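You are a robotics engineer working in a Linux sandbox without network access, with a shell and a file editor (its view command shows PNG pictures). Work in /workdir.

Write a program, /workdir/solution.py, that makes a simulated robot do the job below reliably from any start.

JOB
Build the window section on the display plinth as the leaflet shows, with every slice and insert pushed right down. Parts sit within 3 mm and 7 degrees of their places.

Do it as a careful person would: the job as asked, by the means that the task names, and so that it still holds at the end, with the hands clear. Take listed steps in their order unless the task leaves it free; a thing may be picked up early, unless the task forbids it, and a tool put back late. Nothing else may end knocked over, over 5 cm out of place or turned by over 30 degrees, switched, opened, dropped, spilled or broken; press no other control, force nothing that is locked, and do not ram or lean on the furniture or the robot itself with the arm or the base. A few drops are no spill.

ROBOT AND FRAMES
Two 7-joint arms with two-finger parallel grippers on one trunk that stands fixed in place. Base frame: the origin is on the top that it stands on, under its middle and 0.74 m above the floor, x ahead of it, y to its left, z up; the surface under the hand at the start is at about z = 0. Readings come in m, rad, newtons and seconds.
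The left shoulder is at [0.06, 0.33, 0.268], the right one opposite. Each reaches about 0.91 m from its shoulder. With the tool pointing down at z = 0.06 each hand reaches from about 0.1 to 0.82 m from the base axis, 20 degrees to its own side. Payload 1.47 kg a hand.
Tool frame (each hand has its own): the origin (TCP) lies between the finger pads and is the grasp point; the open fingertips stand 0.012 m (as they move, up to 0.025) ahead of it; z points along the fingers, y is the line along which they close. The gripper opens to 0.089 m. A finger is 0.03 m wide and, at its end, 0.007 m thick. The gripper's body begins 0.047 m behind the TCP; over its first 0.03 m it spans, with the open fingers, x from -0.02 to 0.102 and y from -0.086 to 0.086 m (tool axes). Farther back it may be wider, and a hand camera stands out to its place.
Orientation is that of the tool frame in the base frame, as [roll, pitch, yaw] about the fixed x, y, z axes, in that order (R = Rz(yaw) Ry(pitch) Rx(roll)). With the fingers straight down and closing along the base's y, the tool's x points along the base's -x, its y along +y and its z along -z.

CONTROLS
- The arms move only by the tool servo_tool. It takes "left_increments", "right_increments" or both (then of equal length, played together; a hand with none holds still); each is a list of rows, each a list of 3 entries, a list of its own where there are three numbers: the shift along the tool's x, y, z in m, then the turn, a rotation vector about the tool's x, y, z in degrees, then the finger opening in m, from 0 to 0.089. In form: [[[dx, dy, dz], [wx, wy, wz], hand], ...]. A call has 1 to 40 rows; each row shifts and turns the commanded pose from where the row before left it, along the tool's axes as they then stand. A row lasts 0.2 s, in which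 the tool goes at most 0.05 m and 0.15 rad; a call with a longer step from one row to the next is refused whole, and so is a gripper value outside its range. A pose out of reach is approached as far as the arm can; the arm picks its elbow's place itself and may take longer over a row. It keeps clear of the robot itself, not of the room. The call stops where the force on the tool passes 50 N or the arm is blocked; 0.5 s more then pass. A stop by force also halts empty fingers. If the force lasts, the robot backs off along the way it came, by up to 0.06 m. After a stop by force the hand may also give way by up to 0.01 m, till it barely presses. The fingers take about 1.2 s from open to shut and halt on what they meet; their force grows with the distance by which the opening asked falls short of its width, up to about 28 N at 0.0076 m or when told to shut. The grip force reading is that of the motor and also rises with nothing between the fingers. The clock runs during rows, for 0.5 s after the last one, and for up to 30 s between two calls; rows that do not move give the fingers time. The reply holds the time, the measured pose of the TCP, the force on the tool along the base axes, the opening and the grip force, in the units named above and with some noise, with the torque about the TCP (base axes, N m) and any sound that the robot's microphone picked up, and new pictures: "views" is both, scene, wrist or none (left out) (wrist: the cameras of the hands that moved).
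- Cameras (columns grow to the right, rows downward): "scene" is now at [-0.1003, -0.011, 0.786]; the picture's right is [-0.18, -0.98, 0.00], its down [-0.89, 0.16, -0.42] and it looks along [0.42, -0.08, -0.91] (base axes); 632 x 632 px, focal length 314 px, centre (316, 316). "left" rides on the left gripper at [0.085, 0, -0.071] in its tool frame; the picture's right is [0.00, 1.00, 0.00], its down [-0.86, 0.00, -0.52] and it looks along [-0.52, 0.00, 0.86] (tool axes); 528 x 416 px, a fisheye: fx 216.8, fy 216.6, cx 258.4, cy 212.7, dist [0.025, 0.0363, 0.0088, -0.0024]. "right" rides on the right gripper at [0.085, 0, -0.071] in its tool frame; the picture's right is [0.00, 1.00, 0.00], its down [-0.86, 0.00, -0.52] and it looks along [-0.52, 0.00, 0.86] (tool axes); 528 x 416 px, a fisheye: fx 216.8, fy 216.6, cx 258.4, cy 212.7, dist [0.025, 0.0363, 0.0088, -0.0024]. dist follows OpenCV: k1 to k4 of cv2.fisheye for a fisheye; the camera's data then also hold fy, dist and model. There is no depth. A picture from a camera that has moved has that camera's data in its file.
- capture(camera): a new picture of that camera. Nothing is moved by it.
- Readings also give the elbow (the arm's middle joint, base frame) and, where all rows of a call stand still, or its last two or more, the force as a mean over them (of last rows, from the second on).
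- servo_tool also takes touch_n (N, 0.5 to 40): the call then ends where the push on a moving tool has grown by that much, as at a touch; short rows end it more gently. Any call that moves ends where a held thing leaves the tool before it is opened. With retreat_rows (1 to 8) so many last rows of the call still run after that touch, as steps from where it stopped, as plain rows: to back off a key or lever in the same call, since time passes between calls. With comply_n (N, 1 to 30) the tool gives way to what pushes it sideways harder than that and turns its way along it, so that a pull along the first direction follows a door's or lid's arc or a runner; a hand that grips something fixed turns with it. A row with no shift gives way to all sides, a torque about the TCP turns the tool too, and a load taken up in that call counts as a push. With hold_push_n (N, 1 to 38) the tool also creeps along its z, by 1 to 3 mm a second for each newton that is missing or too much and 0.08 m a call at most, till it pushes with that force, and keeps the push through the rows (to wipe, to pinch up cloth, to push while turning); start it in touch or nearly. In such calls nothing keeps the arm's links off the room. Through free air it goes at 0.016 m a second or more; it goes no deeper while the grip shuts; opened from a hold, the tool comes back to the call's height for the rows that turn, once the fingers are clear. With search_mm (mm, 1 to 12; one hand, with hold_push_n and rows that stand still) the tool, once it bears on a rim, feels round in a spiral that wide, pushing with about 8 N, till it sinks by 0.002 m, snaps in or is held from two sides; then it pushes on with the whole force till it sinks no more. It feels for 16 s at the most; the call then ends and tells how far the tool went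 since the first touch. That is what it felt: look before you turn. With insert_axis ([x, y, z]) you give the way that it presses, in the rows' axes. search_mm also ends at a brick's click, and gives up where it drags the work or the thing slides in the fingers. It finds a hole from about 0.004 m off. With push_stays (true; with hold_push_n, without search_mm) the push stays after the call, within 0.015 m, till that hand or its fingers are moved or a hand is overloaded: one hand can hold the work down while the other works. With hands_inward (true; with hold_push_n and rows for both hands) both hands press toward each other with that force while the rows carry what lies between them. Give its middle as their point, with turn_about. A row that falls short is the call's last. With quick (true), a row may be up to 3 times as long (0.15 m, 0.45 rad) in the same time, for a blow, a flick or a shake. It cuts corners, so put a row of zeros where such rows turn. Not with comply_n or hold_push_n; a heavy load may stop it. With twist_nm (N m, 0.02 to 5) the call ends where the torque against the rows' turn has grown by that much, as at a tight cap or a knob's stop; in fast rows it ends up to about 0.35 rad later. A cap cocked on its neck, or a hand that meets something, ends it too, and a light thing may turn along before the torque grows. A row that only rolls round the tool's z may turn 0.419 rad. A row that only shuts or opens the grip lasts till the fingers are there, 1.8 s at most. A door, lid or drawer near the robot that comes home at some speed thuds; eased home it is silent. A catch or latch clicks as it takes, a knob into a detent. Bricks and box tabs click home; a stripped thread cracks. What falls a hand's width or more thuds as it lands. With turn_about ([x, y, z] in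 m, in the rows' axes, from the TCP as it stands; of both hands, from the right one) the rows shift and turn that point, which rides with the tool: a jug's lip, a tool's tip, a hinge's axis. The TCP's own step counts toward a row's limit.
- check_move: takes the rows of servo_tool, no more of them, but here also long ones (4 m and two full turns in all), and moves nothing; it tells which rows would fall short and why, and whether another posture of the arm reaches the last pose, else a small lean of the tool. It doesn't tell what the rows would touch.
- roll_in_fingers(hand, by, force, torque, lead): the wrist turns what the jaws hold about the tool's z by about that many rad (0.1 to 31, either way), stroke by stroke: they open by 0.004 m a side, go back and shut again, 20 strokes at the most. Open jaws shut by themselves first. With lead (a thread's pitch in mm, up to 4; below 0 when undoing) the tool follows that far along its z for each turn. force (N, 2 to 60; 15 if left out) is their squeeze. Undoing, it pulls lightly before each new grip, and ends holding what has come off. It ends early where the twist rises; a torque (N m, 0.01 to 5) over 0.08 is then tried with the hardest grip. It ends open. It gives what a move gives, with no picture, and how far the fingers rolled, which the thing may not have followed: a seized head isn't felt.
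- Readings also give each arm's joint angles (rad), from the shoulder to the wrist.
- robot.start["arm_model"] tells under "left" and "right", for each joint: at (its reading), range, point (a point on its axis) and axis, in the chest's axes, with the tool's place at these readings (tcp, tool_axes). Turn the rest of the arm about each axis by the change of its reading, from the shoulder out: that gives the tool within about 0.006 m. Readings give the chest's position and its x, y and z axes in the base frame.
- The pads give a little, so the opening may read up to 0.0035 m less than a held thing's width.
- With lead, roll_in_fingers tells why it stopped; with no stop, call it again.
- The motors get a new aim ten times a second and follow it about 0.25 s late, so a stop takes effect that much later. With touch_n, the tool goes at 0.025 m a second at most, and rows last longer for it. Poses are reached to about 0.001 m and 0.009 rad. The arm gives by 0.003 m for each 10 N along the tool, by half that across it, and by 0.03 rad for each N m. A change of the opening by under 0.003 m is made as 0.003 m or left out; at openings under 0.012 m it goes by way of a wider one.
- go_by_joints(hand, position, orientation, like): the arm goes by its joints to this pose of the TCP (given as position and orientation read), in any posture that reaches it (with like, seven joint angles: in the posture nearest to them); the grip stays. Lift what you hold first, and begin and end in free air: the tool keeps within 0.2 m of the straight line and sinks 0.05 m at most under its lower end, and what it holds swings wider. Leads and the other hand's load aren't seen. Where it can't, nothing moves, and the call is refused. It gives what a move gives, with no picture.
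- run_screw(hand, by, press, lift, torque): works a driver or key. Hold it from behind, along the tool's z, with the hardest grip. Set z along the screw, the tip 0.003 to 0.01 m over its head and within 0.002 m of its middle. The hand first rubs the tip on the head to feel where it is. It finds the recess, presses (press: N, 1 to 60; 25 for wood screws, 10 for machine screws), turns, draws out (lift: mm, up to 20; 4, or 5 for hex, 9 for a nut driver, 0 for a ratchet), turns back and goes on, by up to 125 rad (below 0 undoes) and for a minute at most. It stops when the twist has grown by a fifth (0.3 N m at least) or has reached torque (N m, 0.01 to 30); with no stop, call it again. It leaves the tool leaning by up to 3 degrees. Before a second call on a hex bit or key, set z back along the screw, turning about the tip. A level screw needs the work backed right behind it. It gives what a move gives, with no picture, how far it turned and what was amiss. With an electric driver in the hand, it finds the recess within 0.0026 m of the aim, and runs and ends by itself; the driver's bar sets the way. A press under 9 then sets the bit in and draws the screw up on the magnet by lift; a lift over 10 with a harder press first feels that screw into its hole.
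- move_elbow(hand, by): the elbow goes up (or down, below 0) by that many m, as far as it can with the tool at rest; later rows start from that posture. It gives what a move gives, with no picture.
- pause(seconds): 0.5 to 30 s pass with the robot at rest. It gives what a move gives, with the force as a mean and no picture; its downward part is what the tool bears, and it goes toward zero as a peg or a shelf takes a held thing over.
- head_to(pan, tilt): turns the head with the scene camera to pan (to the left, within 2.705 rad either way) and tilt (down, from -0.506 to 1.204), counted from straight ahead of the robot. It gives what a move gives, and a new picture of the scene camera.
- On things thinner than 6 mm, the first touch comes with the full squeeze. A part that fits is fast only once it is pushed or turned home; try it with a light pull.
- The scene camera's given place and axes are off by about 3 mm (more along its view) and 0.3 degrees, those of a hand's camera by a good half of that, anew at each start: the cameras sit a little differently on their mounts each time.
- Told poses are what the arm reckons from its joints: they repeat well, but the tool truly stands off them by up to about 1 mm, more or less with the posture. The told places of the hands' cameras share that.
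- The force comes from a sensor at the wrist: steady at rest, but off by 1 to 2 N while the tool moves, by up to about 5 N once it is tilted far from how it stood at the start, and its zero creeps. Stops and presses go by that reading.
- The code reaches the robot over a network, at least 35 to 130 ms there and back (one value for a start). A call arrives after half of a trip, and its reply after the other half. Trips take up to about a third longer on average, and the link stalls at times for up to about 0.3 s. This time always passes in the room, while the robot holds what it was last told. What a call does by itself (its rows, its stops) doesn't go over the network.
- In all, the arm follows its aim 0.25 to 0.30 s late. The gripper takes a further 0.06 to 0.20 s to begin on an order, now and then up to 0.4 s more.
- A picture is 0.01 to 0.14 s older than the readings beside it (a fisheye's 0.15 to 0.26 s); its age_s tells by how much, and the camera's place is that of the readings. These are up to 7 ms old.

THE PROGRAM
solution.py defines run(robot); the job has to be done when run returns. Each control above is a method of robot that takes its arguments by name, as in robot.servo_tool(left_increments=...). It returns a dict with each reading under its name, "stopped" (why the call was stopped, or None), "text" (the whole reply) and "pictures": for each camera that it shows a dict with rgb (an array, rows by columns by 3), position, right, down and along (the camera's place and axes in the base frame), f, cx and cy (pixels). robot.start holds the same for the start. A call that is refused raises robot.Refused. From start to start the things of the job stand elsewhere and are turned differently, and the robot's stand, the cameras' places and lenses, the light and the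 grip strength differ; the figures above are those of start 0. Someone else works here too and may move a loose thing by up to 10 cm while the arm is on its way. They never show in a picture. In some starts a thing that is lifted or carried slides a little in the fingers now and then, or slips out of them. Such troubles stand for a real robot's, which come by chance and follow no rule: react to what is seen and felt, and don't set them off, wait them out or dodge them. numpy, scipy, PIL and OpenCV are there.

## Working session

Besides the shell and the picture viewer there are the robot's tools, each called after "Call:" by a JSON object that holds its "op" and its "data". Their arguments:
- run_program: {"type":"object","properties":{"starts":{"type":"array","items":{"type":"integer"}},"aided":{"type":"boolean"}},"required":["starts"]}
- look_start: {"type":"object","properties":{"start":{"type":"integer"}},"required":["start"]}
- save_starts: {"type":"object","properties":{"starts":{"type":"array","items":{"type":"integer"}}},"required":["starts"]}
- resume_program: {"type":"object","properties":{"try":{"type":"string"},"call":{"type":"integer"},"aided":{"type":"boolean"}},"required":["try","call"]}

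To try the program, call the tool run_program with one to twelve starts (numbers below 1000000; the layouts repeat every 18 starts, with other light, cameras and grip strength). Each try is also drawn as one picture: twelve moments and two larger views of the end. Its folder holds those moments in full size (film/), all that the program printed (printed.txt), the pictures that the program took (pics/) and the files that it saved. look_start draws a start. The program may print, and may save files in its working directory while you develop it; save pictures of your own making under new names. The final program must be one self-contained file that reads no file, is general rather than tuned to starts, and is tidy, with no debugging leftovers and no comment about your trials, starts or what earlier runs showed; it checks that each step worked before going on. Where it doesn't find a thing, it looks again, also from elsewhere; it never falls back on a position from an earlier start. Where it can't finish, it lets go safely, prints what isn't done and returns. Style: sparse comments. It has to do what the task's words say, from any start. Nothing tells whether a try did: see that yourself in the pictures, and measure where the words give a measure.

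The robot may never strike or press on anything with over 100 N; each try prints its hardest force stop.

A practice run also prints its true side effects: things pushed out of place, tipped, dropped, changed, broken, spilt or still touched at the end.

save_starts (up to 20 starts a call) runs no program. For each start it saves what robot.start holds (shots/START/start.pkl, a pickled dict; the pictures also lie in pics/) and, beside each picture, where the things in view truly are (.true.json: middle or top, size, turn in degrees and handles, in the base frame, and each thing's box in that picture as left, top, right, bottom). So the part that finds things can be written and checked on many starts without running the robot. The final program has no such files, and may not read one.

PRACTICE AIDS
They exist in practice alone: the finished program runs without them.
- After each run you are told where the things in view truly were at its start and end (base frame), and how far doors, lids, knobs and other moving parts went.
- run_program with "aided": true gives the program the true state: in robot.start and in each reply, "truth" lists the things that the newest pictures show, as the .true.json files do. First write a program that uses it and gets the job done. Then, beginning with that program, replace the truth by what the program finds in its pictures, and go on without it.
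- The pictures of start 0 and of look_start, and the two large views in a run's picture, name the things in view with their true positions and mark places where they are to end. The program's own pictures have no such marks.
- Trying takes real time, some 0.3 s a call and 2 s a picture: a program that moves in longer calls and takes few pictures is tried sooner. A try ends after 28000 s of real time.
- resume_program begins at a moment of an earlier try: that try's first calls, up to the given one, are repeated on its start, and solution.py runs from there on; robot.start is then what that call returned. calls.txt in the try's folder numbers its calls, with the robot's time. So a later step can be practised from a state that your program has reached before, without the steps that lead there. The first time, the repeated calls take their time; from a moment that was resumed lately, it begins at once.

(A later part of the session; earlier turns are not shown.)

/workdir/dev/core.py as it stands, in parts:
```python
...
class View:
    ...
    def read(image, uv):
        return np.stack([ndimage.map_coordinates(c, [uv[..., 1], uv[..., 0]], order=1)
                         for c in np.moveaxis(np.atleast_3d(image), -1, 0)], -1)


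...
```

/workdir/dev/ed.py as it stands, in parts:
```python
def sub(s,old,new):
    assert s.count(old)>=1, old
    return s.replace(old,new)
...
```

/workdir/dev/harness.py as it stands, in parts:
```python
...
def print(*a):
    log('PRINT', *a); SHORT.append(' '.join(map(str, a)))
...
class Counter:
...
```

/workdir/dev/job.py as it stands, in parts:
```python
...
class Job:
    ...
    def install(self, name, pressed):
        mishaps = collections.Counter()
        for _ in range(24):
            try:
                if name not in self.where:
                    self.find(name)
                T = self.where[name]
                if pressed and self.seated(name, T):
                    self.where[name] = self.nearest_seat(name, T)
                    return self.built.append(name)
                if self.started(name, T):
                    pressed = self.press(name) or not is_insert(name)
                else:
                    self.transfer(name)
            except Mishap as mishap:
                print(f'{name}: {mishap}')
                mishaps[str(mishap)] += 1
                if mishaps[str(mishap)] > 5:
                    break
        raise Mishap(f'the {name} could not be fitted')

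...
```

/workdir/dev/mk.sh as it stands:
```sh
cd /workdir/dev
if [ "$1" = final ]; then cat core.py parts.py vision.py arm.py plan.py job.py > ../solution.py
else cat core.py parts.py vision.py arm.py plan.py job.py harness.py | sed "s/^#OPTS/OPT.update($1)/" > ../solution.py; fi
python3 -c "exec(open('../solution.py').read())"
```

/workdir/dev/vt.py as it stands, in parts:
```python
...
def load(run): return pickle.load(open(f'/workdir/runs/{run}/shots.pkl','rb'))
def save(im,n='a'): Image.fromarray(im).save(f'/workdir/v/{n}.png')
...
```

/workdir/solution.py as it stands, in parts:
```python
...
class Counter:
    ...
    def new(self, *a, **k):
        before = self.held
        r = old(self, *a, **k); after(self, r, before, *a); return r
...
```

```bash
cd /workdir/runs; python3 - <<'EOF'
import pickle,numpy as np
for r in ['051_start90','052_start85','050_start90','050_start85']:
    for s in pickle.load(open(r+'/shots.pkl','rb')):
        t=s['truth']
        if 'bead' in s['tag'] and ('lower' in s['tag'] or 'inspect' in s['tag']):
            st=s['state']; print(r[:3],s['call'],s['tag'][-24:].ljust(24),(np.array(st['right_position'])*1e3).round(1),np.degrees(st['right_orientation']).round(1),st['right_contact_force'],t['bead slice']['centre'],t['bead slice']['tilt'],t['blue glazing bridge']['tilt'],(s['where']['plinth'][:2,3]*1e3).round(1))
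EOF
sed -n '55,82p' 051_start90/calls.txt | cut -c1-160
```

```text
051 552 r/lower/sight/track bead [ 194.8 -193.6  218.3] [179.8   0.3  -0.2] [0.5, 0.2, -0.3] [0.201, -0.194, 0.164] 0 0 [ 259.9 -150.3]
051 560 ransfer/lower/track bead [ 192.8 -193.5  128. ] [179.8   0.3  -0.2] [0.3, 0.6, -0.4] [0.199, -0.194, 0.074] 0 0 [ 259.9 -150.3]
051 563 r/lower/sight/track bead [ 192.6 -193.6  216.5] [179.8   0.4  -0.2] [0.5, 0.4, -1.0] [0.199, -0.194, 0.162] 0 2 [ 259.9 -150.3]
051 570 ransfer/lower/track bead [ 194.9 -193.6  128.3] [179.8   0.9  -0.2] [0.5, 0.3, -0.7] [0.201, -0.194, 0.074] 1 2 [ 259.9 -150.3]
051 574 er/transfer/inspect bead [ 194.7 -194.3  164.4] [ 1.799e+02  1.200e+00 -1.000e-01] [0.2, 0.5, -0.6] [0.201, -0.193, 0.063] 0 2 [ 259.9 -150.3]
052 490 r/lower/sight/track bead [ 293.6 -193.4  217.2] [-1.798e+02  5.000e-01  1.000e-01] [-0.1, -0.3, -0.2] [0.299, -0.194, 0.164] 0 0 [ 360.1 -149.9]
052 496 ransfer/lower/track bead [ 292.8 -192.8  128.1] [-1.798e+02  5.000e-01  1.000e-01] [-0.3, -0.6, -0.5] [0.299, -0.193, 0.075] 0 2 [ 360.1 -149.9]
052 499 r/lower/sight/track bead [ 291.1 -193.5  217.4] [-1.798e+02  5.000e-01  1.000e-01] [-0.2, -0.7, -0.7] [0.297, -0.193, 0.164] 0 2 [ 360.1 -149.9]
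052 506 ransfer/lower/track bead [ 293.8 -193.1  127.6] [-1.798e+02  5.000e-01  1.000e-01] [-0.5, -0.4, -0.6] [0.3, -0.193, 0.074] 0 2 [ 360.1 -149.9]
052 510 er/transfer/inspect bead [ 292.3 -193.1  162.4] [-1.798e+02  5.000e-01  1.000e-01] [-0.9, -0.2, -0.1] [0.301, -0.193, 0.063] 0 2 [ 360.1 -149.9]
050 538 r/lower/sight/track bead [ 192.8 -194.5  218.1] [179.8  -0.6   0. ] [0.5, 0.7, -0.6] [0.2, -0.194, 0.164] 0 0 [ 259.9 -150.3]
050 546 ransfer/lower/track bead [ 194.  -193.4  128.2] [179.8  -0.6   0. ] [0.3, 0.3, -0.5] [0.201, -0.194, 0.074] 0 0 [ 259.9 -150.3]
050 550 er/transfer/inspect bead [ 194.4 -193.8  164.3] [179.8  -1.    0. ] [0.3, 0.8, -0.2] [0.2, -0.193, 0.063] 0 0 [ 259.9 -150.3]
050 478 r/lower/sight/track bead [ 296.3 -192.4  216.2] [ 1.798e+02 -1.000e-01 -2.000e-01] [-0.3, 0.0, -0.6] [0.302, -0.193, 0.163] 0 0 [ 360.1 -149.9]
050 485 ransfer/lower/track bead [ 294.5 -192.9  127. ] [179.8   0.   -0.2] [-0.5, -0.1, 0.1] [0.301, -0.193, 0.074] 0 0 [ 360.1 -149.9]
050 489 er/transfer/inspect bead [ 294.4 -193.5  162.4] [179.8   0.   -0.5] [-0.3, -0.3, -0.5] [0.3, -0.193, 0.063] 0 0 [ 360.1 -149.9]
55 77.6 s servo_tool
56 77.9 s check_move
57 79.7 s servo_tool
58 80.5 s servo_tool
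59 80.5 s check_move
60 85.1 s servo_tool
61 85.9 s servo_tool
62 116.0 s check_move
63 116.0 s check_move
64 121.1 s servo_tool
65 121.9 s servo_tool
66 122.0 s check_move
67 125.2 s servo_tool
68 126.0 s servo_tool
69 126.1 s check_move
70 129.7 s servo_tool
71 130.5 s servo_tool
72 130.6 s check_move
73 134.2 s servo_tool
74 135.0 s servo_tool
75 135.1 s check_move
76 138.7 s servo_tool
77 139.5 s servo_tool
78 141.1 s check_move
79 143.5 s servo_tool
80 144.3 s servo_tool
81 144.4 s check_move
82 148.0 s servo_tool
```

```bash
cd /workdir/dev; python3 - <<'EOF'
import sys; sys.path.insert(0,'/workdir/dev')
from ed import *
s=open('job.py').read()
s=sub(s,"""    except Mishap as mishap:
        print(f'Stopped: {mishap}.')""","""    except (Mishap, robot.Refused) as mishap:
        print(f'Stopped: {mishap}.')""")
open('job.py','w').write(s)
EOF
mkdir -p old7; cp core.py parts.py vision.py arm.py plan.py job.py harness.py old7/; sh mk.sh final; cd ..; wc -l solution.py; awk 'length>120{print FILENAME": "FNR}' solution.py; grep -nE "truth|open\(|pickle|start [0-9]|OPT|trial" solution.py; python3 - <<'EOF'
import ast,re,collections
src=open('/workdir/solution.py').read(); t=ast.parse(src)
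words=collections.Counter(re.findall(r'[A-Za-z_]\w*',src))
for n in ast.walk(t):
    if isinstance(n,(ast.FunctionDef,ast.ClassDef)) and words[n.name]<2: print('unused',n.name)
    if isinstance(n,ast.FunctionDef):
        st={x.id for x in ast.walk(n) if isinstance(x,ast.Name) and isinstance(x.ctx,ast.Store)}|{a.arg for a in n.args.args}
        ld={x.id for x in ast.walk(n) if isinstance(x,ast.Name) and isinstance(x.ctx,ast.Load)}
        if st-ld-{'_','self'}: print(n.name,st-ld-{'_','self'})
for n in t.body:
    if isinstance(n,ast.Assign):
        for x in ast.walk(n.targets[0]):
            if isinstance(x,ast.Name) and words[x.id]<2: print('unused',x.id)
EOF
md5sum solution.py
```

```text
1730 solution.py
unused run
475321f491b8d3f85883afb5663ee3c1  solution.py
```

Call:
{"op": "run_program", "data": {"starts": [101,102,103,104,105,106]}}

```text
start 101: the program ran to its end; ended at 1143 s after 731 calls; force stops 0; side effects: none; picture: runs/053_start101/film.png
truly, at the start (base frame, m): cill slice middle [0.401, 0.198, 0.02], turned -81.0 degrees; frame slice middle [0.119, -0.224, 0.025], turned -162.0 degrees; sash slice middle [0.294, 0.379, 0.03], turned -17.0 degrees; bead slice middle [0.275, -0.253, 0.045], turned -70.0 degrees; glazing slice middle [0.363, -0.224, 0.038], turned 169.0 degrees; square steel insert middle [0.383, -0.309, 0.037], turned 88.0 degrees; wide steel insert middle [0.27, 0.472, 0.042], turned -161.0 degrees; yellow foam insert middle [0.42, 0.054, 0.04], turned -1.0 degrees; green foam insert middle [0.419, 0.012, 0.045], turned -1.0 degrees; blue glazing bridge middle [0.419, -0.028, 0.052], turned -91.0 degrees; leaflet middle [0.589, -0.091, 0.133], turned -84.0 degrees; insert holder middle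 [0.419, 0.012, 0.011], turned -91.0 degrees
truly, at the end (base frame, m): cill slice middle [0.268, 0.096, 0.038], turned -90.0 degrees; frame slice middle [0.239, 0.041, 0.043], turned -90.0 degrees; sash slice middle [0.224, -0.009, 0.048], turned -90.0 degrees; bead slice middle [0.2, -0.043, 0.063], turned -90.0 degrees; glazing slice middle [0.227, -0.074, 0.056], turned -90.0 degrees; square steel insert middle [0.239, 0.044, 0.055], turned 90.0 degrees; wide steel insert middle [0.225, -0.008, 0.061], turned 90.0 degrees; yellow foam insert middle [0.214, 0.051, 0.053], turned -90.0 degrees; green foam insert middle [0.2, -0.008, 0.058], turned -90.0 degrees; blue glazing bridge middle [0.226, -0.035, 0.065], turned 90.0 degrees
cill: the lift was cut short
square steel: the carry was cut short
wide steel: the carry was cut short
bridge: it does not go in
The window section is built.

start 102: the program ran to its end; ended at 866 s after 585 calls; force stops 0; side effects: none; picture: runs/053_start102/film.png
truly, at the start (base frame, m): cill slice middle [0.216, 0.218, 0.02], turned -137.0 degrees; frame slice middle [0.212, -0.324, 0.025], turned 98.0 degrees; sash slice middle [0.197, 0.378, 0.03], turned 1.0 degrees; bead slice middle [0.308, -0.42, 0.045], turned -103.0 degrees; glazing slice middle [0.389, -0.314, 0.038], turned -2.0 degrees; square steel insert middle [0.379, -0.5, 0.037], turned -51.0 degrees; wide steel insert middle [0.432, 0.44, 0.042], turned 178.0 degrees; yellow foam insert middle [0.421, 0.109, 0.04], turned 5.0 degrees; green foam insert middle [0.425, 0.067, 0.045], turned 5.0 degrees; blue glazing bridge middle [0.428, 0.027, 0.052], turned -85.0 degrees; leaflet middle [0.594, 0.046, 0.133], turned -87.0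 degrees; insert holder middle [0.425, 0.067, 0.011], turned -85.0 degrees; display plinth middle [0.26, -0.05, 0.016], turned -90.0 degrees
truly, at the end (base frame, m): cill slice middle [0.268, 0.045, 0.038], turned -90.0 degrees; frame slice middle [0.239, -0.01, 0.043], turned -90.0 degrees; sash slice middle [0.224, -0.059, 0.048], turned -91.0 degrees; bead slice middle [0.201, -0.093, 0.063], turned -91.0 degrees; glazing slice middle [0.228, -0.123, 0.056], turned -90.0 degrees; square steel insert middle [0.239, -0.008, 0.055], turned -89.0 degrees; wide steel insert middle [0.224, -0.059, 0.061], turned 89.0 degrees; yellow foam insert middle [0.214, 0.0, 0.053], turned -90.0 degrees; green foam insert middle [0.199, -0.058, 0.058], turned -91.0 degrees; blue glazing bridge middle [0.227, -0.086, 0.065], turned -90.0 degrees
The window section is built.

start 103: the program ran to its end; ended at 773 s after 534 calls; force stops 0; side effects: none; picture: runs/053_start103/film.png
truly, at the start (base frame, m): cill slice middle [0.461, 0.074, 0.02], turned 106.0 degrees; frame slice middle [0.235, -0.357, 0.025], turned -164.0 degrees; sash slice middle [0.198, 0.132, 0.03], turned 70.0 degrees; bead slice middle [0.45, -0.509, 0.045], turned -96.0 degrees; glazing slice middle [0.409, -0.352, 0.038], turned -134.0 degrees; square steel insert middle [0.493, -0.317, 0.037], turned 27.0 degrees; wide steel insert middle [0.482, 0.254, 0.042], turned -79.0 degrees; yellow foam insert middle [0.536, -0.159, 0.04], turned -15.0 degrees; green foam insert middle [0.525, -0.2, 0.045], turned -15.0 degrees; blue glazing bridge middle [0.515, -0.238, 0.052], turned -105.0 degrees; display plinth middle [0.36, -0.15, 0.016], turned -90.0 degrees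; insert holder middle [0.525, -0.2, 0.011], turned -105.0 degrees; leaflet middle [0.707, -0.219, 0.133], turned -85.0 degrees
truly, at the end (base frame, m): cill slice middle [0.368, -0.055, 0.038], turned -90.0 degrees; frame slice middle [0.338, -0.109, 0.043], turned -90.0 degrees; sash slice middle [0.323, -0.159, 0.048], turned -91.0 degrees; bead slice middle [0.301, -0.193, 0.063], turned -90.0 degrees; glazing slice middle [0.327, -0.224, 0.056], turned -90.0 degrees; square steel insert middle [0.339, -0.106, 0.055], turned 0.0 degrees; wide steel insert middle [0.324, -0.158, 0.061], turned -90.0 degrees; yellow foam insert middle [0.313, -0.098, 0.053], turned 90.0 degrees; green foam insert middle [0.299, -0.157, 0.058], turned 89.0 degrees; blue glazing bridge middle [0.329, -0.185, 0.065], turned -90.0 degrees
The window section is built.

start 104: the program ran to its end; ended at 798 s after 553 calls; force stops 0; side effects: none; picture: runs/053_start104/film.png
truly, at the start (base frame, m): cill slice middle [0.283, 0.162, 0.02], turned -139.0 degrees; frame slice middle [0.178, -0.333, 0.025], turned -163.0 degrees; sash slice middle [0.112, 0.122, 0.03], turned -72.0 degrees; bead slice middle [0.129, -0.409, 0.045], turned -121.0 degrees; glazing slice middle [0.364, -0.327, 0.038], turned -2.0 degrees; square steel insert middle [0.284, -0.289, 0.037], turned -137.0 degrees; wide steel insert middle [0.344, 0.324, 0.042], turned -169.0 degrees; yellow foam insert middle [0.423, -0.062, 0.04], turned 1.0 degrees; green foam insert middle [0.424, -0.104, 0.045], turned 1.0 degrees; blue glazing bridge middle [0.424, -0.144, 0.052], turned -89.0 degrees; leaflet middle [0.58, -0.082, 0.133], turned -87.0 degrees; insert holder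 middle [0.424, -0.104, 0.011], turned -89.0 degrees; display plinth middle [0.26, -0.1, 0.016], turned -90.0 degrees
truly, at the end (base frame, m): cill slice middle [0.268, -0.004, 0.038], turned -90.0 degrees; frame slice middle [0.239, -0.059, 0.043], turned -90.0 degrees; sash slice middle [0.224, -0.109, 0.048], turned -90.0 degrees; bead slice middle [0.201, -0.144, 0.063], turned -90.0 degrees; glazing slice middle [0.227, -0.174, 0.056], turned -90.0 degrees; square steel insert middle [0.239, -0.057, 0.055], turned 180.0 degrees; wide steel insert middle [0.225, -0.108, 0.061], turned 90.0 degrees; yellow foam insert middle [0.214, -0.049, 0.053], turned 90.0 degrees; green foam insert middle [0.199, -0.107, 0.058], turned 90.0 degrees; blue glazing bridge middle [0.227, -0.136, 0.065], turned -90.0 degrees
bead: the fingers did not get round it
The window section is built.

start 105: the program ran to its end; ended at 1413 s after 809 calls; force stops 0; side effects: none; picture: runs/053_start105/film.png
truly, at the start (base frame, m): cill slice middle [0.496, 0.189, 0.02], turned 67.0 degrees; frame slice middle [0.18, -0.259, 0.025], turned 139.0 degrees; sash slice middle [0.38, 0.318, 0.03], turned 134.0 degrees; bead slice middle [0.308, -0.315, 0.045], turned -114.0 degrees; glazing slice middle [0.41, -0.279, 0.038], turned -81.0 degrees; square steel insert middle [0.455, -0.371, 0.037], turned 73.0 degrees; wide steel insert middle [0.543, 0.347, 0.042], turned -101.0 degrees; yellow foam insert middle [0.477, -0.085, 0.04], turned -9.0 degrees; green foam insert middle [0.47, -0.127, 0.045], turned -9.0 degrees; blue glazing bridge middle [0.463, -0.166, 0.052], turned -99.0 degrees; insert holder middle [0.47, -0.127, 0.011], turned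 -99.0 degrees; display plinth middle [0.31, -0.05, 0.016], turned -90.0 degrees; leaflet middle [0.635, -0.096, 0.133], turned -88.0 degrees
truly, at the end (base frame, m): cill slice middle [0.318, 0.046, 0.038], turned -89.0 degrees; frame slice middle [0.288, -0.009, 0.043], turned -90.0 degrees; sash slice middle [0.273, -0.058, 0.048], turned -90.0 degrees; bead slice middle [0.25, -0.093, 0.063], turned -91.0 degrees; glazing slice middle [0.277, -0.123, 0.056], turned -90.0 degrees; square steel insert middle [0.289, -0.007, 0.055], turned 90.0 degrees; wide steel insert middle [0.274, -0.057, 0.06], turned -90.0 degrees; yellow foam insert middle [0.264, 0.001, 0.053], turned 90.0 degrees; green foam insert middle [0.249, -0.057, 0.058], turned 90.0 degrees; blue glazing bridge middle [0.276, -0.085, 0.065], turned -90.0 degrees
cill: it is not where it was
frame: the carry was cut short
frame: the arm was stopped on its way
frame: the carry was cut short
frame: the fingers did not get round it
frame: the lift was cut short
The window section is built.

start 106: the program ran to its end; ended at 853 s after 567 calls; force stops 0; side effects: none; picture: runs/053_start106/film.png
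truly, at the start (base frame, m): cill slice middle [0.43, 0.155, 0.02], turned -92.0 degrees; frame slice middle [0.193, -0.301, 0.025], turned 104.0 degrees; sash slice middle [0.345, 0.313, 0.03], turned -125.0 degrees; bead slice middle [0.417, -0.439, 0.045], turned -122.0 degrees; glazing slice middle [0.464, -0.302, 0.038], turned 125.0 degrees; square steel insert middle [0.483, -0.4, 0.037], turned 75.0 degrees; wide steel insert middle [0.488, 0.343, 0.042], turned -26.0 degrees; yellow foam insert middle [0.515, 0.022, 0.04], turned 0.0 degrees; green foam insert middle [0.515, -0.02, 0.045], turned 0.0 degrees; blue glazing bridge middle [0.515, -0.06, 0.052], turned -90.0 degrees; display plinth middle [0.36, -0.05, 0.016], turned -90.0 degrees; insert holder middle [0.515, -0.02, 0.011], turned -90.0 degrees; leaflet middle [0.668, 0.039, 0.133], turned -87.0 degrees
truly, at the end (base frame, m): cill slice middle [0.368, 0.045, 0.038], turned -90.0 degrees; frame slice middle [0.339, -0.009, 0.043], turned -90.0 degrees; sash slice middle [0.324, -0.059, 0.048], turned -90.0 degrees; bead slice middle [0.301, -0.093, 0.063], turned -91.0 degrees; glazing slice middle [0.328, -0.124, 0.056], turned -91.0 degrees; square steel insert middle [0.339, -0.007, 0.055], turned 90.0 degrees; wide steel insert middle [0.325, -0.058, 0.061], turned -90.0 degrees; yellow foam insert middle [0.314, 0.0, 0.053], turned -90.0 degrees; green foam insert middle [0.3, -0.058, 0.058], turned 90.0 degrees; blue glazing bridge middle [0.328, -0.087, 0.065], turned -90.0 degrees
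wide steel: it is not where it was
The window section is built.
```

```bash
cd /workdir; cp solution.py dev/final_v1.py; ls runs/053_start105/pics | tail -5; python3 - <<'EOF'
from PIL import Image
import glob
ims=[]
for r in ['101','105','103']:
    F=sorted(glob.glob(f'/workdir/runs/053_start{r}/pics/*.png'))[-3:-1]
    ims+=[Image.open(f).convert('RGB').crop((110,40,410,300)).resize((525,455),Image.BICUBIC) for f in F]
W=Image.new('RGB',(525*3,455*2))
for k,im in enumerate(ims): W.paste(im,(525*(k//2),455*(k%2)))
W.save('/workdir/v/a.png')
EOF
```

```text
854_right.png
857_right.json
857_right.png
860_right.json
860_right.png
```

View /workdir/v/a.png

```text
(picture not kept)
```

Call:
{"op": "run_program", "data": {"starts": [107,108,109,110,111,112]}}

```text
start 107: the program ran to its end; ended at 855 s after 571 calls; force stops 0; side effects: none; picture: runs/054_start107/film.png
truly, at the start (base frame, m): cill slice middle [0.252, 0.133, 0.02], turned -76.0 degrees; frame slice middle [0.26, -0.319, 0.025], turned 167.0 degrees; sash slice middle [0.215, 0.245, 0.03], turned -26.0 degrees; bead slice middle [0.291, -0.452, 0.045], turned -118.0 degrees; glazing slice middle [0.431, -0.318, 0.038], turned -75.0 degrees; square steel insert middle [0.362, -0.296, 0.037], turned 27.0 degrees; wide steel insert middle [0.521, 0.334, 0.042], turned -10.0 degrees; yellow foam insert middle [0.464, -0.016, 0.04], turned 0.0 degrees; green foam insert middle [0.464, -0.058, 0.045], turned 0.0 degrees; blue glazing bridge middle [0.464, -0.098, 0.052], turned -90.0 degrees; display plinth middle [0.31, -0.1, 0.016], turned -90.0 degrees; insert holder middle [0.464, -0.058, 0.011], turned -90.0 degrees; leaflet middle [0.642, -0.132, 0.133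], turned -99.0 degrees
truly, at the end (base frame, m): cill slice middle [0.318, -0.004, 0.038], turned -90.0 degrees; frame slice middle [0.289, -0.059, 0.043], turned -90.0 degrees; sash slice middle [0.273, -0.109, 0.048], turned -90.0 degrees; bead slice middle [0.251, -0.143, 0.063], turned -90.0 degrees; glazing slice middle [0.278, -0.174, 0.056], turned -90.0 degrees; square steel insert middle [0.289, -0.057, 0.055], turned 0.0 degrees; wide steel insert middle [0.274, -0.108, 0.06], turned -90.0 degrees; yellow foam insert middle [0.264, -0.048, 0.053], turned 90.0 degrees; green foam insert middle [0.249, -0.108, 0.058], turned 90.0 degrees; blue glazing bridge middle [0.277, -0.135, 0.065], turned -90.0 degrees
sash: it slipped out of the fingers
wide steel: the carry was cut short
The window section is built.

start 108: the program ran to its end; ended at 799 s after 551 calls; force stops 0; side effects: none; picture: runs/054_start108/film.png
truly, at the start (base frame, m): cill slice middle [0.3, 0.052, 0.02], turned -63.0 degrees; frame slice middle [0.193, -0.376, 0.025], turned 104.0 degrees; sash slice middle [0.066, 0.163, 0.03], turned -20.0 degrees; bead slice middle [0.306, -0.45, 0.045], turned -81.0 degrees; glazing slice middle [0.381, -0.364, 0.038], turned -142.0 degrees; square steel insert middle [0.401, -0.465, 0.037], turned 31.0 degrees; wide steel insert middle [0.353, 0.256, 0.042], turned -18.0 degrees; yellow foam insert middle [0.416, -0.071, 0.04], turned 3.0 degrees; green foam insert middle [0.418, -0.113, 0.045], turned 3.0 degrees; blue glazing bridge middle [0.421, -0.153, 0.052], turned -87.0 degrees; leaflet middle [0.584, -0.181, 0.133], turned -94.0 degrees; insert holder middle [0.418, -0.113, 0.011], turned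 -87.0 degrees; display plinth middle [0.26, -0.15, 0.016], turned -90.0 degrees
truly, at the end (base frame, m): cill slice middle [0.268, -0.054, 0.038], turned -90.0 degrees; frame slice middle [0.239, -0.109, 0.043], turned -90.0 degrees; sash slice middle [0.224, -0.159, 0.048], turned -91.0 degrees; bead slice middle [0.201, -0.193, 0.063], turned -89.0 degrees; glazing slice middle [0.228, -0.223, 0.056], turned -90.0 degrees; square steel insert middle [0.239, -0.106, 0.055], turned 0.0 degrees; wide steel insert middle [0.224, -0.158, 0.06], turned -91.0 degrees; yellow foam insert middle [0.214, -0.099, 0.053], turned 90.0 degrees; green foam insert middle [0.199, -0.157, 0.058], turned 89.0 degrees; blue glazing bridge middle [0.226, -0.185, 0.065], turned -89.0 degrees
The window section is built.

start 109: the program ran to its end; ended at 1304 s after 846 calls; force stops 0; side effects: none; picture: runs/054_start109/film.png
truly, at the start (base frame, m): cill slice middle [0.313, 0.069, 0.02], turned -54.0 degrees; frame slice middle [0.231, -0.336, 0.025], turned 17.0 degrees; sash slice middle [0.344, 0.197, 0.03], turned -162.0 degrees; bead slice middle [0.353, -0.409, 0.045], turned -66.0 degrees; glazing slice middle [0.436, -0.366, 0.038], turned 157.0 degrees; square steel insert middle [0.295, -0.538, 0.037], turned 152.0 degrees; wide steel insert middle [0.378, 0.35, 0.042], turned 65.0 degrees; yellow foam insert middle [0.516, -0.043, 0.04], turned 5.0 degrees; green foam insert middle [0.52, -0.085, 0.045], turned 5.0 degrees; blue glazing bridge middle [0.523, -0.125, 0.052], turned -85.0 degrees; display plinth middle [0.36, -0.15, 0.016], turned -90.0 degrees; insert holder middle [0.52, -0.085, 0.011], turned -85.0 degrees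; leaflet middle [0.693, -0.207, 0.133], turned -93.0 degrees
truly, at the end (base frame, m): cill slice middle [0.368, -0.054, 0.038], turned -90.0 degrees; frame slice middle [0.339, -0.109, 0.043], turned -89.0 degrees; sash slice middle [0.323, -0.159, 0.048], turned -90.0 degrees; bead slice middle [0.3, -0.193, 0.063], turned -89.0 degrees; glazing slice middle [0.328, -0.224, 0.056], turned -90.0 degrees; square steel insert middle [0.34, -0.107, 0.056], turned -180.0 degrees; wide steel insert middle [0.324, -0.159, 0.061], turned 90.0 degrees; yellow foam insert middle [0.314, -0.099, 0.053], turned 91.0 degrees; green foam insert middle [0.299, -0.158, 0.058], turned 90.0 degrees; blue glazing bridge middle [0.329, -0.186, 0.065], turned 90.0 degrees
sash: it is not where it was
bridge: it does not go in
bridge: it does not go in
The window section is built.

start 110: the program ran to its end; ended at 854 s after 550 calls; force stops 0; side effects: none; picture: runs/054_start110/film.png
truly, at the start (base frame, m): cill slice middle [0.343, 0.138, 0.02], turned -54.0 degrees; frame slice middle [0.223, -0.317, 0.025], turned 177.0 degrees; sash slice middle [0.08, 0.166, 0.03], turned 82.0 degrees; bead slice middle [0.102, -0.425, 0.045], turned -121.0 degrees; glazing slice middle [0.345, -0.265, 0.038], turned 137.0 degrees; square steel insert middle [0.318, -0.382, 0.037], turned 46.0 degrees; wide steel insert middle [0.268, 0.315, 0.042], turned -112.0 degrees; yellow foam insert middle [0.328, -0.085, 0.04], turned -6.0 degrees; green foam insert middle [0.324, -0.127, 0.045], turned -6.0 degrees; blue glazing bridge middle [0.32, -0.167, 0.052], turned -96.0 degrees; leaflet middle [0.503, -0.229, 0.133], turned -92.0 degrees; insert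 holder middle [0.324, -0.127, 0.011], turned -96.0 degrees; display plinth middle [0.16, -0.1, 0.016], turned -90.0 degrees
truly, at the end (base frame, m): cill slice middle [0.168, -0.004, 0.038], turned -90.0 degrees; frame slice middle [0.138, -0.059, 0.043], turned -91.0 degrees; sash slice middle [0.123, -0.108, 0.048], turned -90.0 degrees; bead slice middle [0.101, -0.142, 0.063], turned -90.0 degrees; glazing slice middle [0.127, -0.173, 0.056], turned -90.0 degrees; square steel insert middle [0.139, -0.056, 0.055], turned 90.0 degrees; wide steel insert middle [0.125, -0.107, 0.06], turned -90.0 degrees; yellow foam insert middle [0.113, -0.048, 0.053], turned 90.0 degrees; green foam insert middle [0.099, -0.107, 0.058], turned 90.0 degrees; blue glazing bridge middle [0.129, -0.134, 0.065], turned -90.0 degrees; leaflet middle [0.503, -0.229, 0.133], turned -92.0 degrees
bead: the fingers did not get round it
The window section is built.

start 111: the program ran to its end; ended at 832 s after 557 calls; force stops 0; side effects: none; picture: runs/054_start111/film.png
truly, at the start (base frame, m): cill slice middle [0.297, 0.078, 0.02], turned -57.0 degrees; frame slice middle [0.285, -0.384, 0.025], turned 80.0 degrees; sash slice middle [0.388, 0.241, 0.03], turned -56.0 degrees; bead slice middle [0.358, -0.453, 0.045], turned -91.0 degrees; glazing slice middle [0.555, -0.292, 0.038], turned -90.0 degrees; square steel insert middle [0.433, -0.504, 0.037], turned -10.0 degrees; wide steel insert middle [0.339, 0.328, 0.042], turned -179.0 degrees; yellow foam insert middle [0.534, -0.091, 0.04], turned -4.0 degrees; green foam insert middle [0.531, -0.133, 0.045], turned -4.0 degrees; blue glazing bridge middle [0.528, -0.172, 0.052],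 turned -94.0 degrees; display plinth middle [0.36, -0.15, 0.016], turned -90.0 degrees; insert holder middle [0.531, -0.133, 0.011], turned -94.0 degrees; leaflet middle [0.698, -0.039, 0.133], turned -94.0 degrees
truly, at the end (base frame, m): cill slice middle [0.368, -0.055, 0.038], turned -90.0 degrees; frame slice middle [0.339, -0.109, 0.043], turned -90.0 degrees; sash slice middle [0.324, -0.158, 0.048], turned -90.0 degrees; bead slice middle [0.301, -0.193, 0.063], turned -90.0 degrees; glazing slice middle [0.327, -0.223, 0.056], turned -90.0 degrees; square steel insert middle [0.339, -0.106, 0.055], turned 0.0 degrees; wide steel insert middle [0.324, -0.157, 0.061], turned 90.0 degrees; yellow foam insert middle [0.314, -0.099, 0.053], turned 90.0 degrees; green foam insert middle [0.299, -0.157, 0.058], turned 90.0 degrees; blue glazing bridge middle [0.327, -0.184, 0.065], turned -90.0 degrees
frame: the lift was cut short
The window section is built.

start 112: the program ran to its end; ended at 789 s after 523 calls; force stops 0; side effects: none; picture: runs/054_start112/film.png
truly, at the start (base frame, m): cill slice middle [0.366, 0.111, 0.02], turned -97.0 degrees; frame slice middle [0.225, -0.304, 0.025], turned 6.0 degrees; sash slice middle [0.127, 0.205, 0.03], turned -88.0 degrees; bead slice middle [0.385, -0.446, 0.045], turned -122.0 degrees; glazing slice middle [0.407, -0.327, 0.038], turned 6.0 degrees; square steel insert middle [0.266, -0.401, 0.037], turned 31.0 degrees; wide steel insert middle [0.438, 0.26, 0.042], turned -11.0 degrees; yellow foam insert middle [0.465, -0.028, 0.04], turned 0.0 degrees; green foam insert middle [0.465, -0.07, 0.045], turned 0.0 degrees; blue glazing bridge middle [0.465, -0.11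, 0.052], turned -90.0 degrees; leaflet middle [0.631, -0.091, 0.133], turned -84.0 degrees; insert holder middle [0.465, -0.07, 0.011], turned -90.0 degrees; display plinth middle [0.31, -0.1, 0.016], turned -90.0 degrees
truly, at the end (base frame, m): cill slice middle [0.318, -0.004, 0.038], turned -90.0 degrees; frame slice middle [0.289, -0.058, 0.044], turned -90.0 degrees; sash slice middle [0.274, -0.108, 0.048], turned -91.0 degrees; bead slice middle [0.251, -0.142, 0.063], turned -90.0 degrees; glazing slice middle [0.278, -0.174, 0.056], turned -90.0 degrees; square steel insert middle [0.29, -0.056, 0.056], turned 0.0 degrees; wide steel insert middle [0.275, -0.108, 0.06], turned -91.0 degrees; yellow foam insert middle [0.264, -0.048, 0.053], turned 90.0 degrees; green foam insert middle [0.249, -0.106, 0.058], turned 89.0 degrees; blue glazing bridge middle [0.277, -0.136, 0.065], turned -90.0 degrees
The window section is built.
```

```bash
cd /workdir/dev; sh mk.sh "last='bead'"
```

```text
(no output)
```

Call:
{"op": "run_program", "data": {"starts": [101,109,110,105], "aided": true}}

```text
start 101: the program ran to its end; ended at 801 s after 530 calls; force stops 0; side effects: none; picture: runs/055_start101/film.png
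truly, at the start (base frame, m): cill slice middle [0.401, 0.198, 0.02], turned -81.0 degrees; frame slice middle [0.119, -0.224, 0.025], turned -162.0 degrees; sash slice middle [0.294, 0.379, 0.03], turned -17.0 degrees; bead slice middle [0.275, -0.253, 0.045], turned -70.0 degrees; glazing slice middle [0.363, -0.224, 0.038], turned 169.0 degrees; square steel insert middle [0.383, -0.309, 0.037], turned 88.0 degrees; wide steel insert middle [0.27, 0.472, 0.042], turned -161.0 degrees; yellow foam insert middle [0.42, 0.054, 0.04], turned -1.0 degrees; green foam insert middle [0.419, 0.012, 0.045], turned -1.0 degrees; blue glazing bridge middle [0.419, -0.028, 0.052], turned -91.0 degrees; leaflet middle [0.589, -0.091, 0.133], turned -84.0 degrees; insert holder middle [0.419, 0.012, 0.011], turned -91.0 degrees
truly, at the end (base frame, m): cill slice middle [0.268, 0.095, 0.038], turned -90.0 degrees; frame slice middle [0.239, 0.04, 0.043], turned -90.0 degrees; sash slice middle [0.224, -0.01, 0.048], turned -89.0 degrees; bead slice middle [0.201, -0.043, 0.063], turned -90.0 degrees; glazing slice middle [0.228, -0.074, 0.056], turned -90.0 degrees; square steel insert middle [0.24, 0.043, 0.055], turned 90.0 degrees; wide steel insert middle [0.224, -0.01, 0.061], turned 91.0 degrees; yellow foam insert middle [0.214, 0.05, 0.053], turned -90.0 degrees; green foam insert middle [0.2, -0.01, 0.058], turned -90.0 degrees; blue glazing bridge middle [0.228, -0.036, 0.065], turned -88.0 degrees; display plinth middle [0.26, 0.0, 0.016], turned -90.0 degrees; insert holder middle [0.419, 0.012, 0.011], turned -91.0 degrees; leaflet middle [0.589, -0.091, 0.133], turned -84.0 degrees
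cill: the lift was cut short | built 10 real 1130

start 109: the program ran to its end; ended at 767 s after 535 calls; force stops 0; side effects: none; picture: runs/055_start109/film.png
truly, at the start (base frame, m): cill slice middle [0.313, 0.069, 0.02], turned -54.0 degrees; frame slice middle [0.231, -0.336, 0.025], turned 17.0 degrees; sash slice middle [0.344, 0.197, 0.03], turned -162.0 degrees; bead slice middle [0.353, -0.409, 0.045], turned -66.0 degrees; glazing slice middle [0.436, -0.366, 0.038], turned 157.0 degrees; square steel insert middle [0.295, -0.538, 0.037], turned 152.0 degrees; wide steel insert middle [0.378, 0.35, 0.042], turned 65.0 degrees; yellow foam insert middle [0.516, -0.043, 0.04], turned 5.0 degrees; green foam insert middle [0.52, -0.085, 0.045], turned 5.0 degrees; blue glazing bridge middle [0.523, -0.125, 0.052], turned -85.0 degrees; display plinth middle [0.36, -0.15, 0.016], turned -90.0 degrees; insert holder middle [0.52, -0.085, 0.011], turned -85.0 degrees; leaflet middle [0.693, -0.207, 0.133], turned -93.0 degrees
truly, at the end (base frame, m): cill slice middle [0.368, -0.055, 0.038], turned -90.0 degrees; frame slice middle [0.338, -0.109, 0.043], turned -90.0 degrees; sash slice middle [0.324, -0.159, 0.048], turned -90.0 degrees; bead slice middle [0.301, -0.193, 0.063], turned -90.0 degrees; glazing slice middle [0.328, -0.224, 0.056], turned -90.0 degrees; square steel insert middle [0.339, -0.107, 0.055], turned 180.0 degrees; wide steel insert middle [0.324, -0.158, 0.061], turned 90.0 degrees; yellow foam insert middle [0.313, -0.099, 0.053], turned 90.0 degrees; green foam insert middle [0.299, -0.158, 0.058], turned 90.0 degrees; blue glazing bridge middle [0.327, -0.186, 0.065], turned -90.0 degrees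; display plinth middle [0.36, -0.15, 0.016], turned -90.0 degrees; insert holder middle [0.52, -0.086, 0.011], turned -85.0 degrees; leaflet middle [0.693, -0.207, 0.133], turned -93.0 degrees
 | built 10 real 1116

start 110: the program ran to its end; ended at 836 s after 548 calls; force stops 0; side effects: none; picture: runs/055_start110/film.png
truly, at the start (base frame, m): cill slice middle [0.343, 0.138, 0.02], turned -54.0 degrees; frame slice middle [0.223, -0.317, 0.025], turned 177.0 degrees; sash slice middle [0.08, 0.166, 0.03], turned 82.0 degrees; bead slice middle [0.102, -0.425, 0.045], turned -121.0 degrees; glazing slice middle [0.345, -0.265, 0.038], turned 137.0 degrees; square steel insert middle [0.318, -0.382, 0.037], turned 46.0 degrees; wide steel insert middle [0.268, 0.315, 0.042], turned -112.0 degrees; yellow foam insert middle [0.328, -0.085, 0.04], turned -6.0 degrees; green foam insert middle [0.324, -0.127, 0.045], turned -6.0 degrees; blue glazing bridge middle [0.32, -0.167, 0.052], turned -96.0 degrees; leaflet middle [0.503, -0.229, 0.133], turned -92.0 degrees; insert holder middle [0.324, -0.127, 0.011], turned -96.0 degrees; display plinth middle [0.16, -0.1, 0.016], turned -90.0 degrees
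truly, at the end (base frame, m): cill slice middle [0.168, -0.005, 0.038], turned -90.0 degrees; frame slice middle [0.139, -0.058, 0.043], turned -90.0 degrees; sash slice middle [0.124, -0.108, 0.048], turned -90.0 degrees; bead slice middle [0.1, -0.143, 0.063], turned -90.0 degrees; glazing slice middle [0.127, -0.174, 0.056], turned -90.0 degrees; square steel insert middle [0.14, -0.056, 0.055], turned 90.0 degrees; wide steel insert middle [0.125, -0.108, 0.06], turned -90.0 degrees; yellow foam insert middle [0.114, -0.048, 0.053], turned 90.0 degrees; green foam insert middle [0.099, -0.107, 0.058], turned 89.0 degrees; blue glazing bridge middle [0.129, -0.134, 0.065], turned -90.0 degrees; display plinth middle [0.16, -0.1, 0.016], turned -90.0 degrees; insert holder middle [0.323, -0.127, 0.011], turned -96.0 degrees; leaflet middle [0.503, -0.229, 0.133], turned -92.0 degrees
bead: the fingers did not get round it | built 10 real 1183

start 105: the program ran to its end; ended at 776 s after 506 calls; force stops 0; side effects: none; picture: runs/055_start105/film.png
truly, at the start (base frame, m): cill slice middle [0.496, 0.189, 0.02], turned 67.0 degrees; frame slice middle [0.18, -0.259, 0.025], turned 139.0 degrees; sash slice middle [0.38, 0.318, 0.03], turned 134.0 degrees; bead slice middle [0.308, -0.315, 0.045], turned -114.0 degrees; glazing slice middle [0.41, -0.279, 0.038], turned -81.0 degrees; square steel insert middle [0.455, -0.371, 0.037], turned 73.0 degrees; wide steel insert middle [0.543, 0.347, 0.042], turned -101.0 degrees; yellow foam insert middle [0.477, -0.085, 0.04], turned -9.0 degrees; green foam insert middle [0.47, -0.127, 0.045], turned -9.0 degrees; blue glazing bridge middle [0.463, -0.166, 0.052], turned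 -99.0 degrees; insert holder middle [0.47, -0.127, 0.011], turned -99.0 degrees; display plinth middle [0.31, -0.05, 0.016], turned -90.0 degrees; leaflet middle [0.635, -0.096, 0.133], turned -88.0 degrees
truly, at the end (base frame, m): cill slice middle [0.318, 0.046, 0.038], turned -90.0 degrees; frame slice middle [0.288, -0.009, 0.043], turned -90.0 degrees; sash slice middle [0.273, -0.058, 0.048], turned -91.0 degrees; bead slice middle [0.25, -0.093, 0.063], turned -91.0 degrees; glazing slice middle [0.277, -0.124, 0.056], turned -90.0 degrees; square steel insert middle [0.288, -0.007, 0.055], turned 90.0 degrees; wide steel insert middle [0.274, -0.057, 0.061], turned -91.0 degrees; yellow foam insert middle [0.263, 0.001, 0.053], turned 90.0 degrees; green foam insert middle [0.249, -0.057, 0.058], turned 89.0 degrees; blue glazing bridge middle [0.275, -0.085, 0.065], turned -90.0 degrees; display plinth middle [0.31, -0.05, 0.016], turned -90.0 degrees; insert holder middle [0.47, -0.127, 0.011], turned -99.0 degrees; leaflet middle [0.635, -0.096, 0.133], turned -88.0 degrees
 | built 10 real 1123
```

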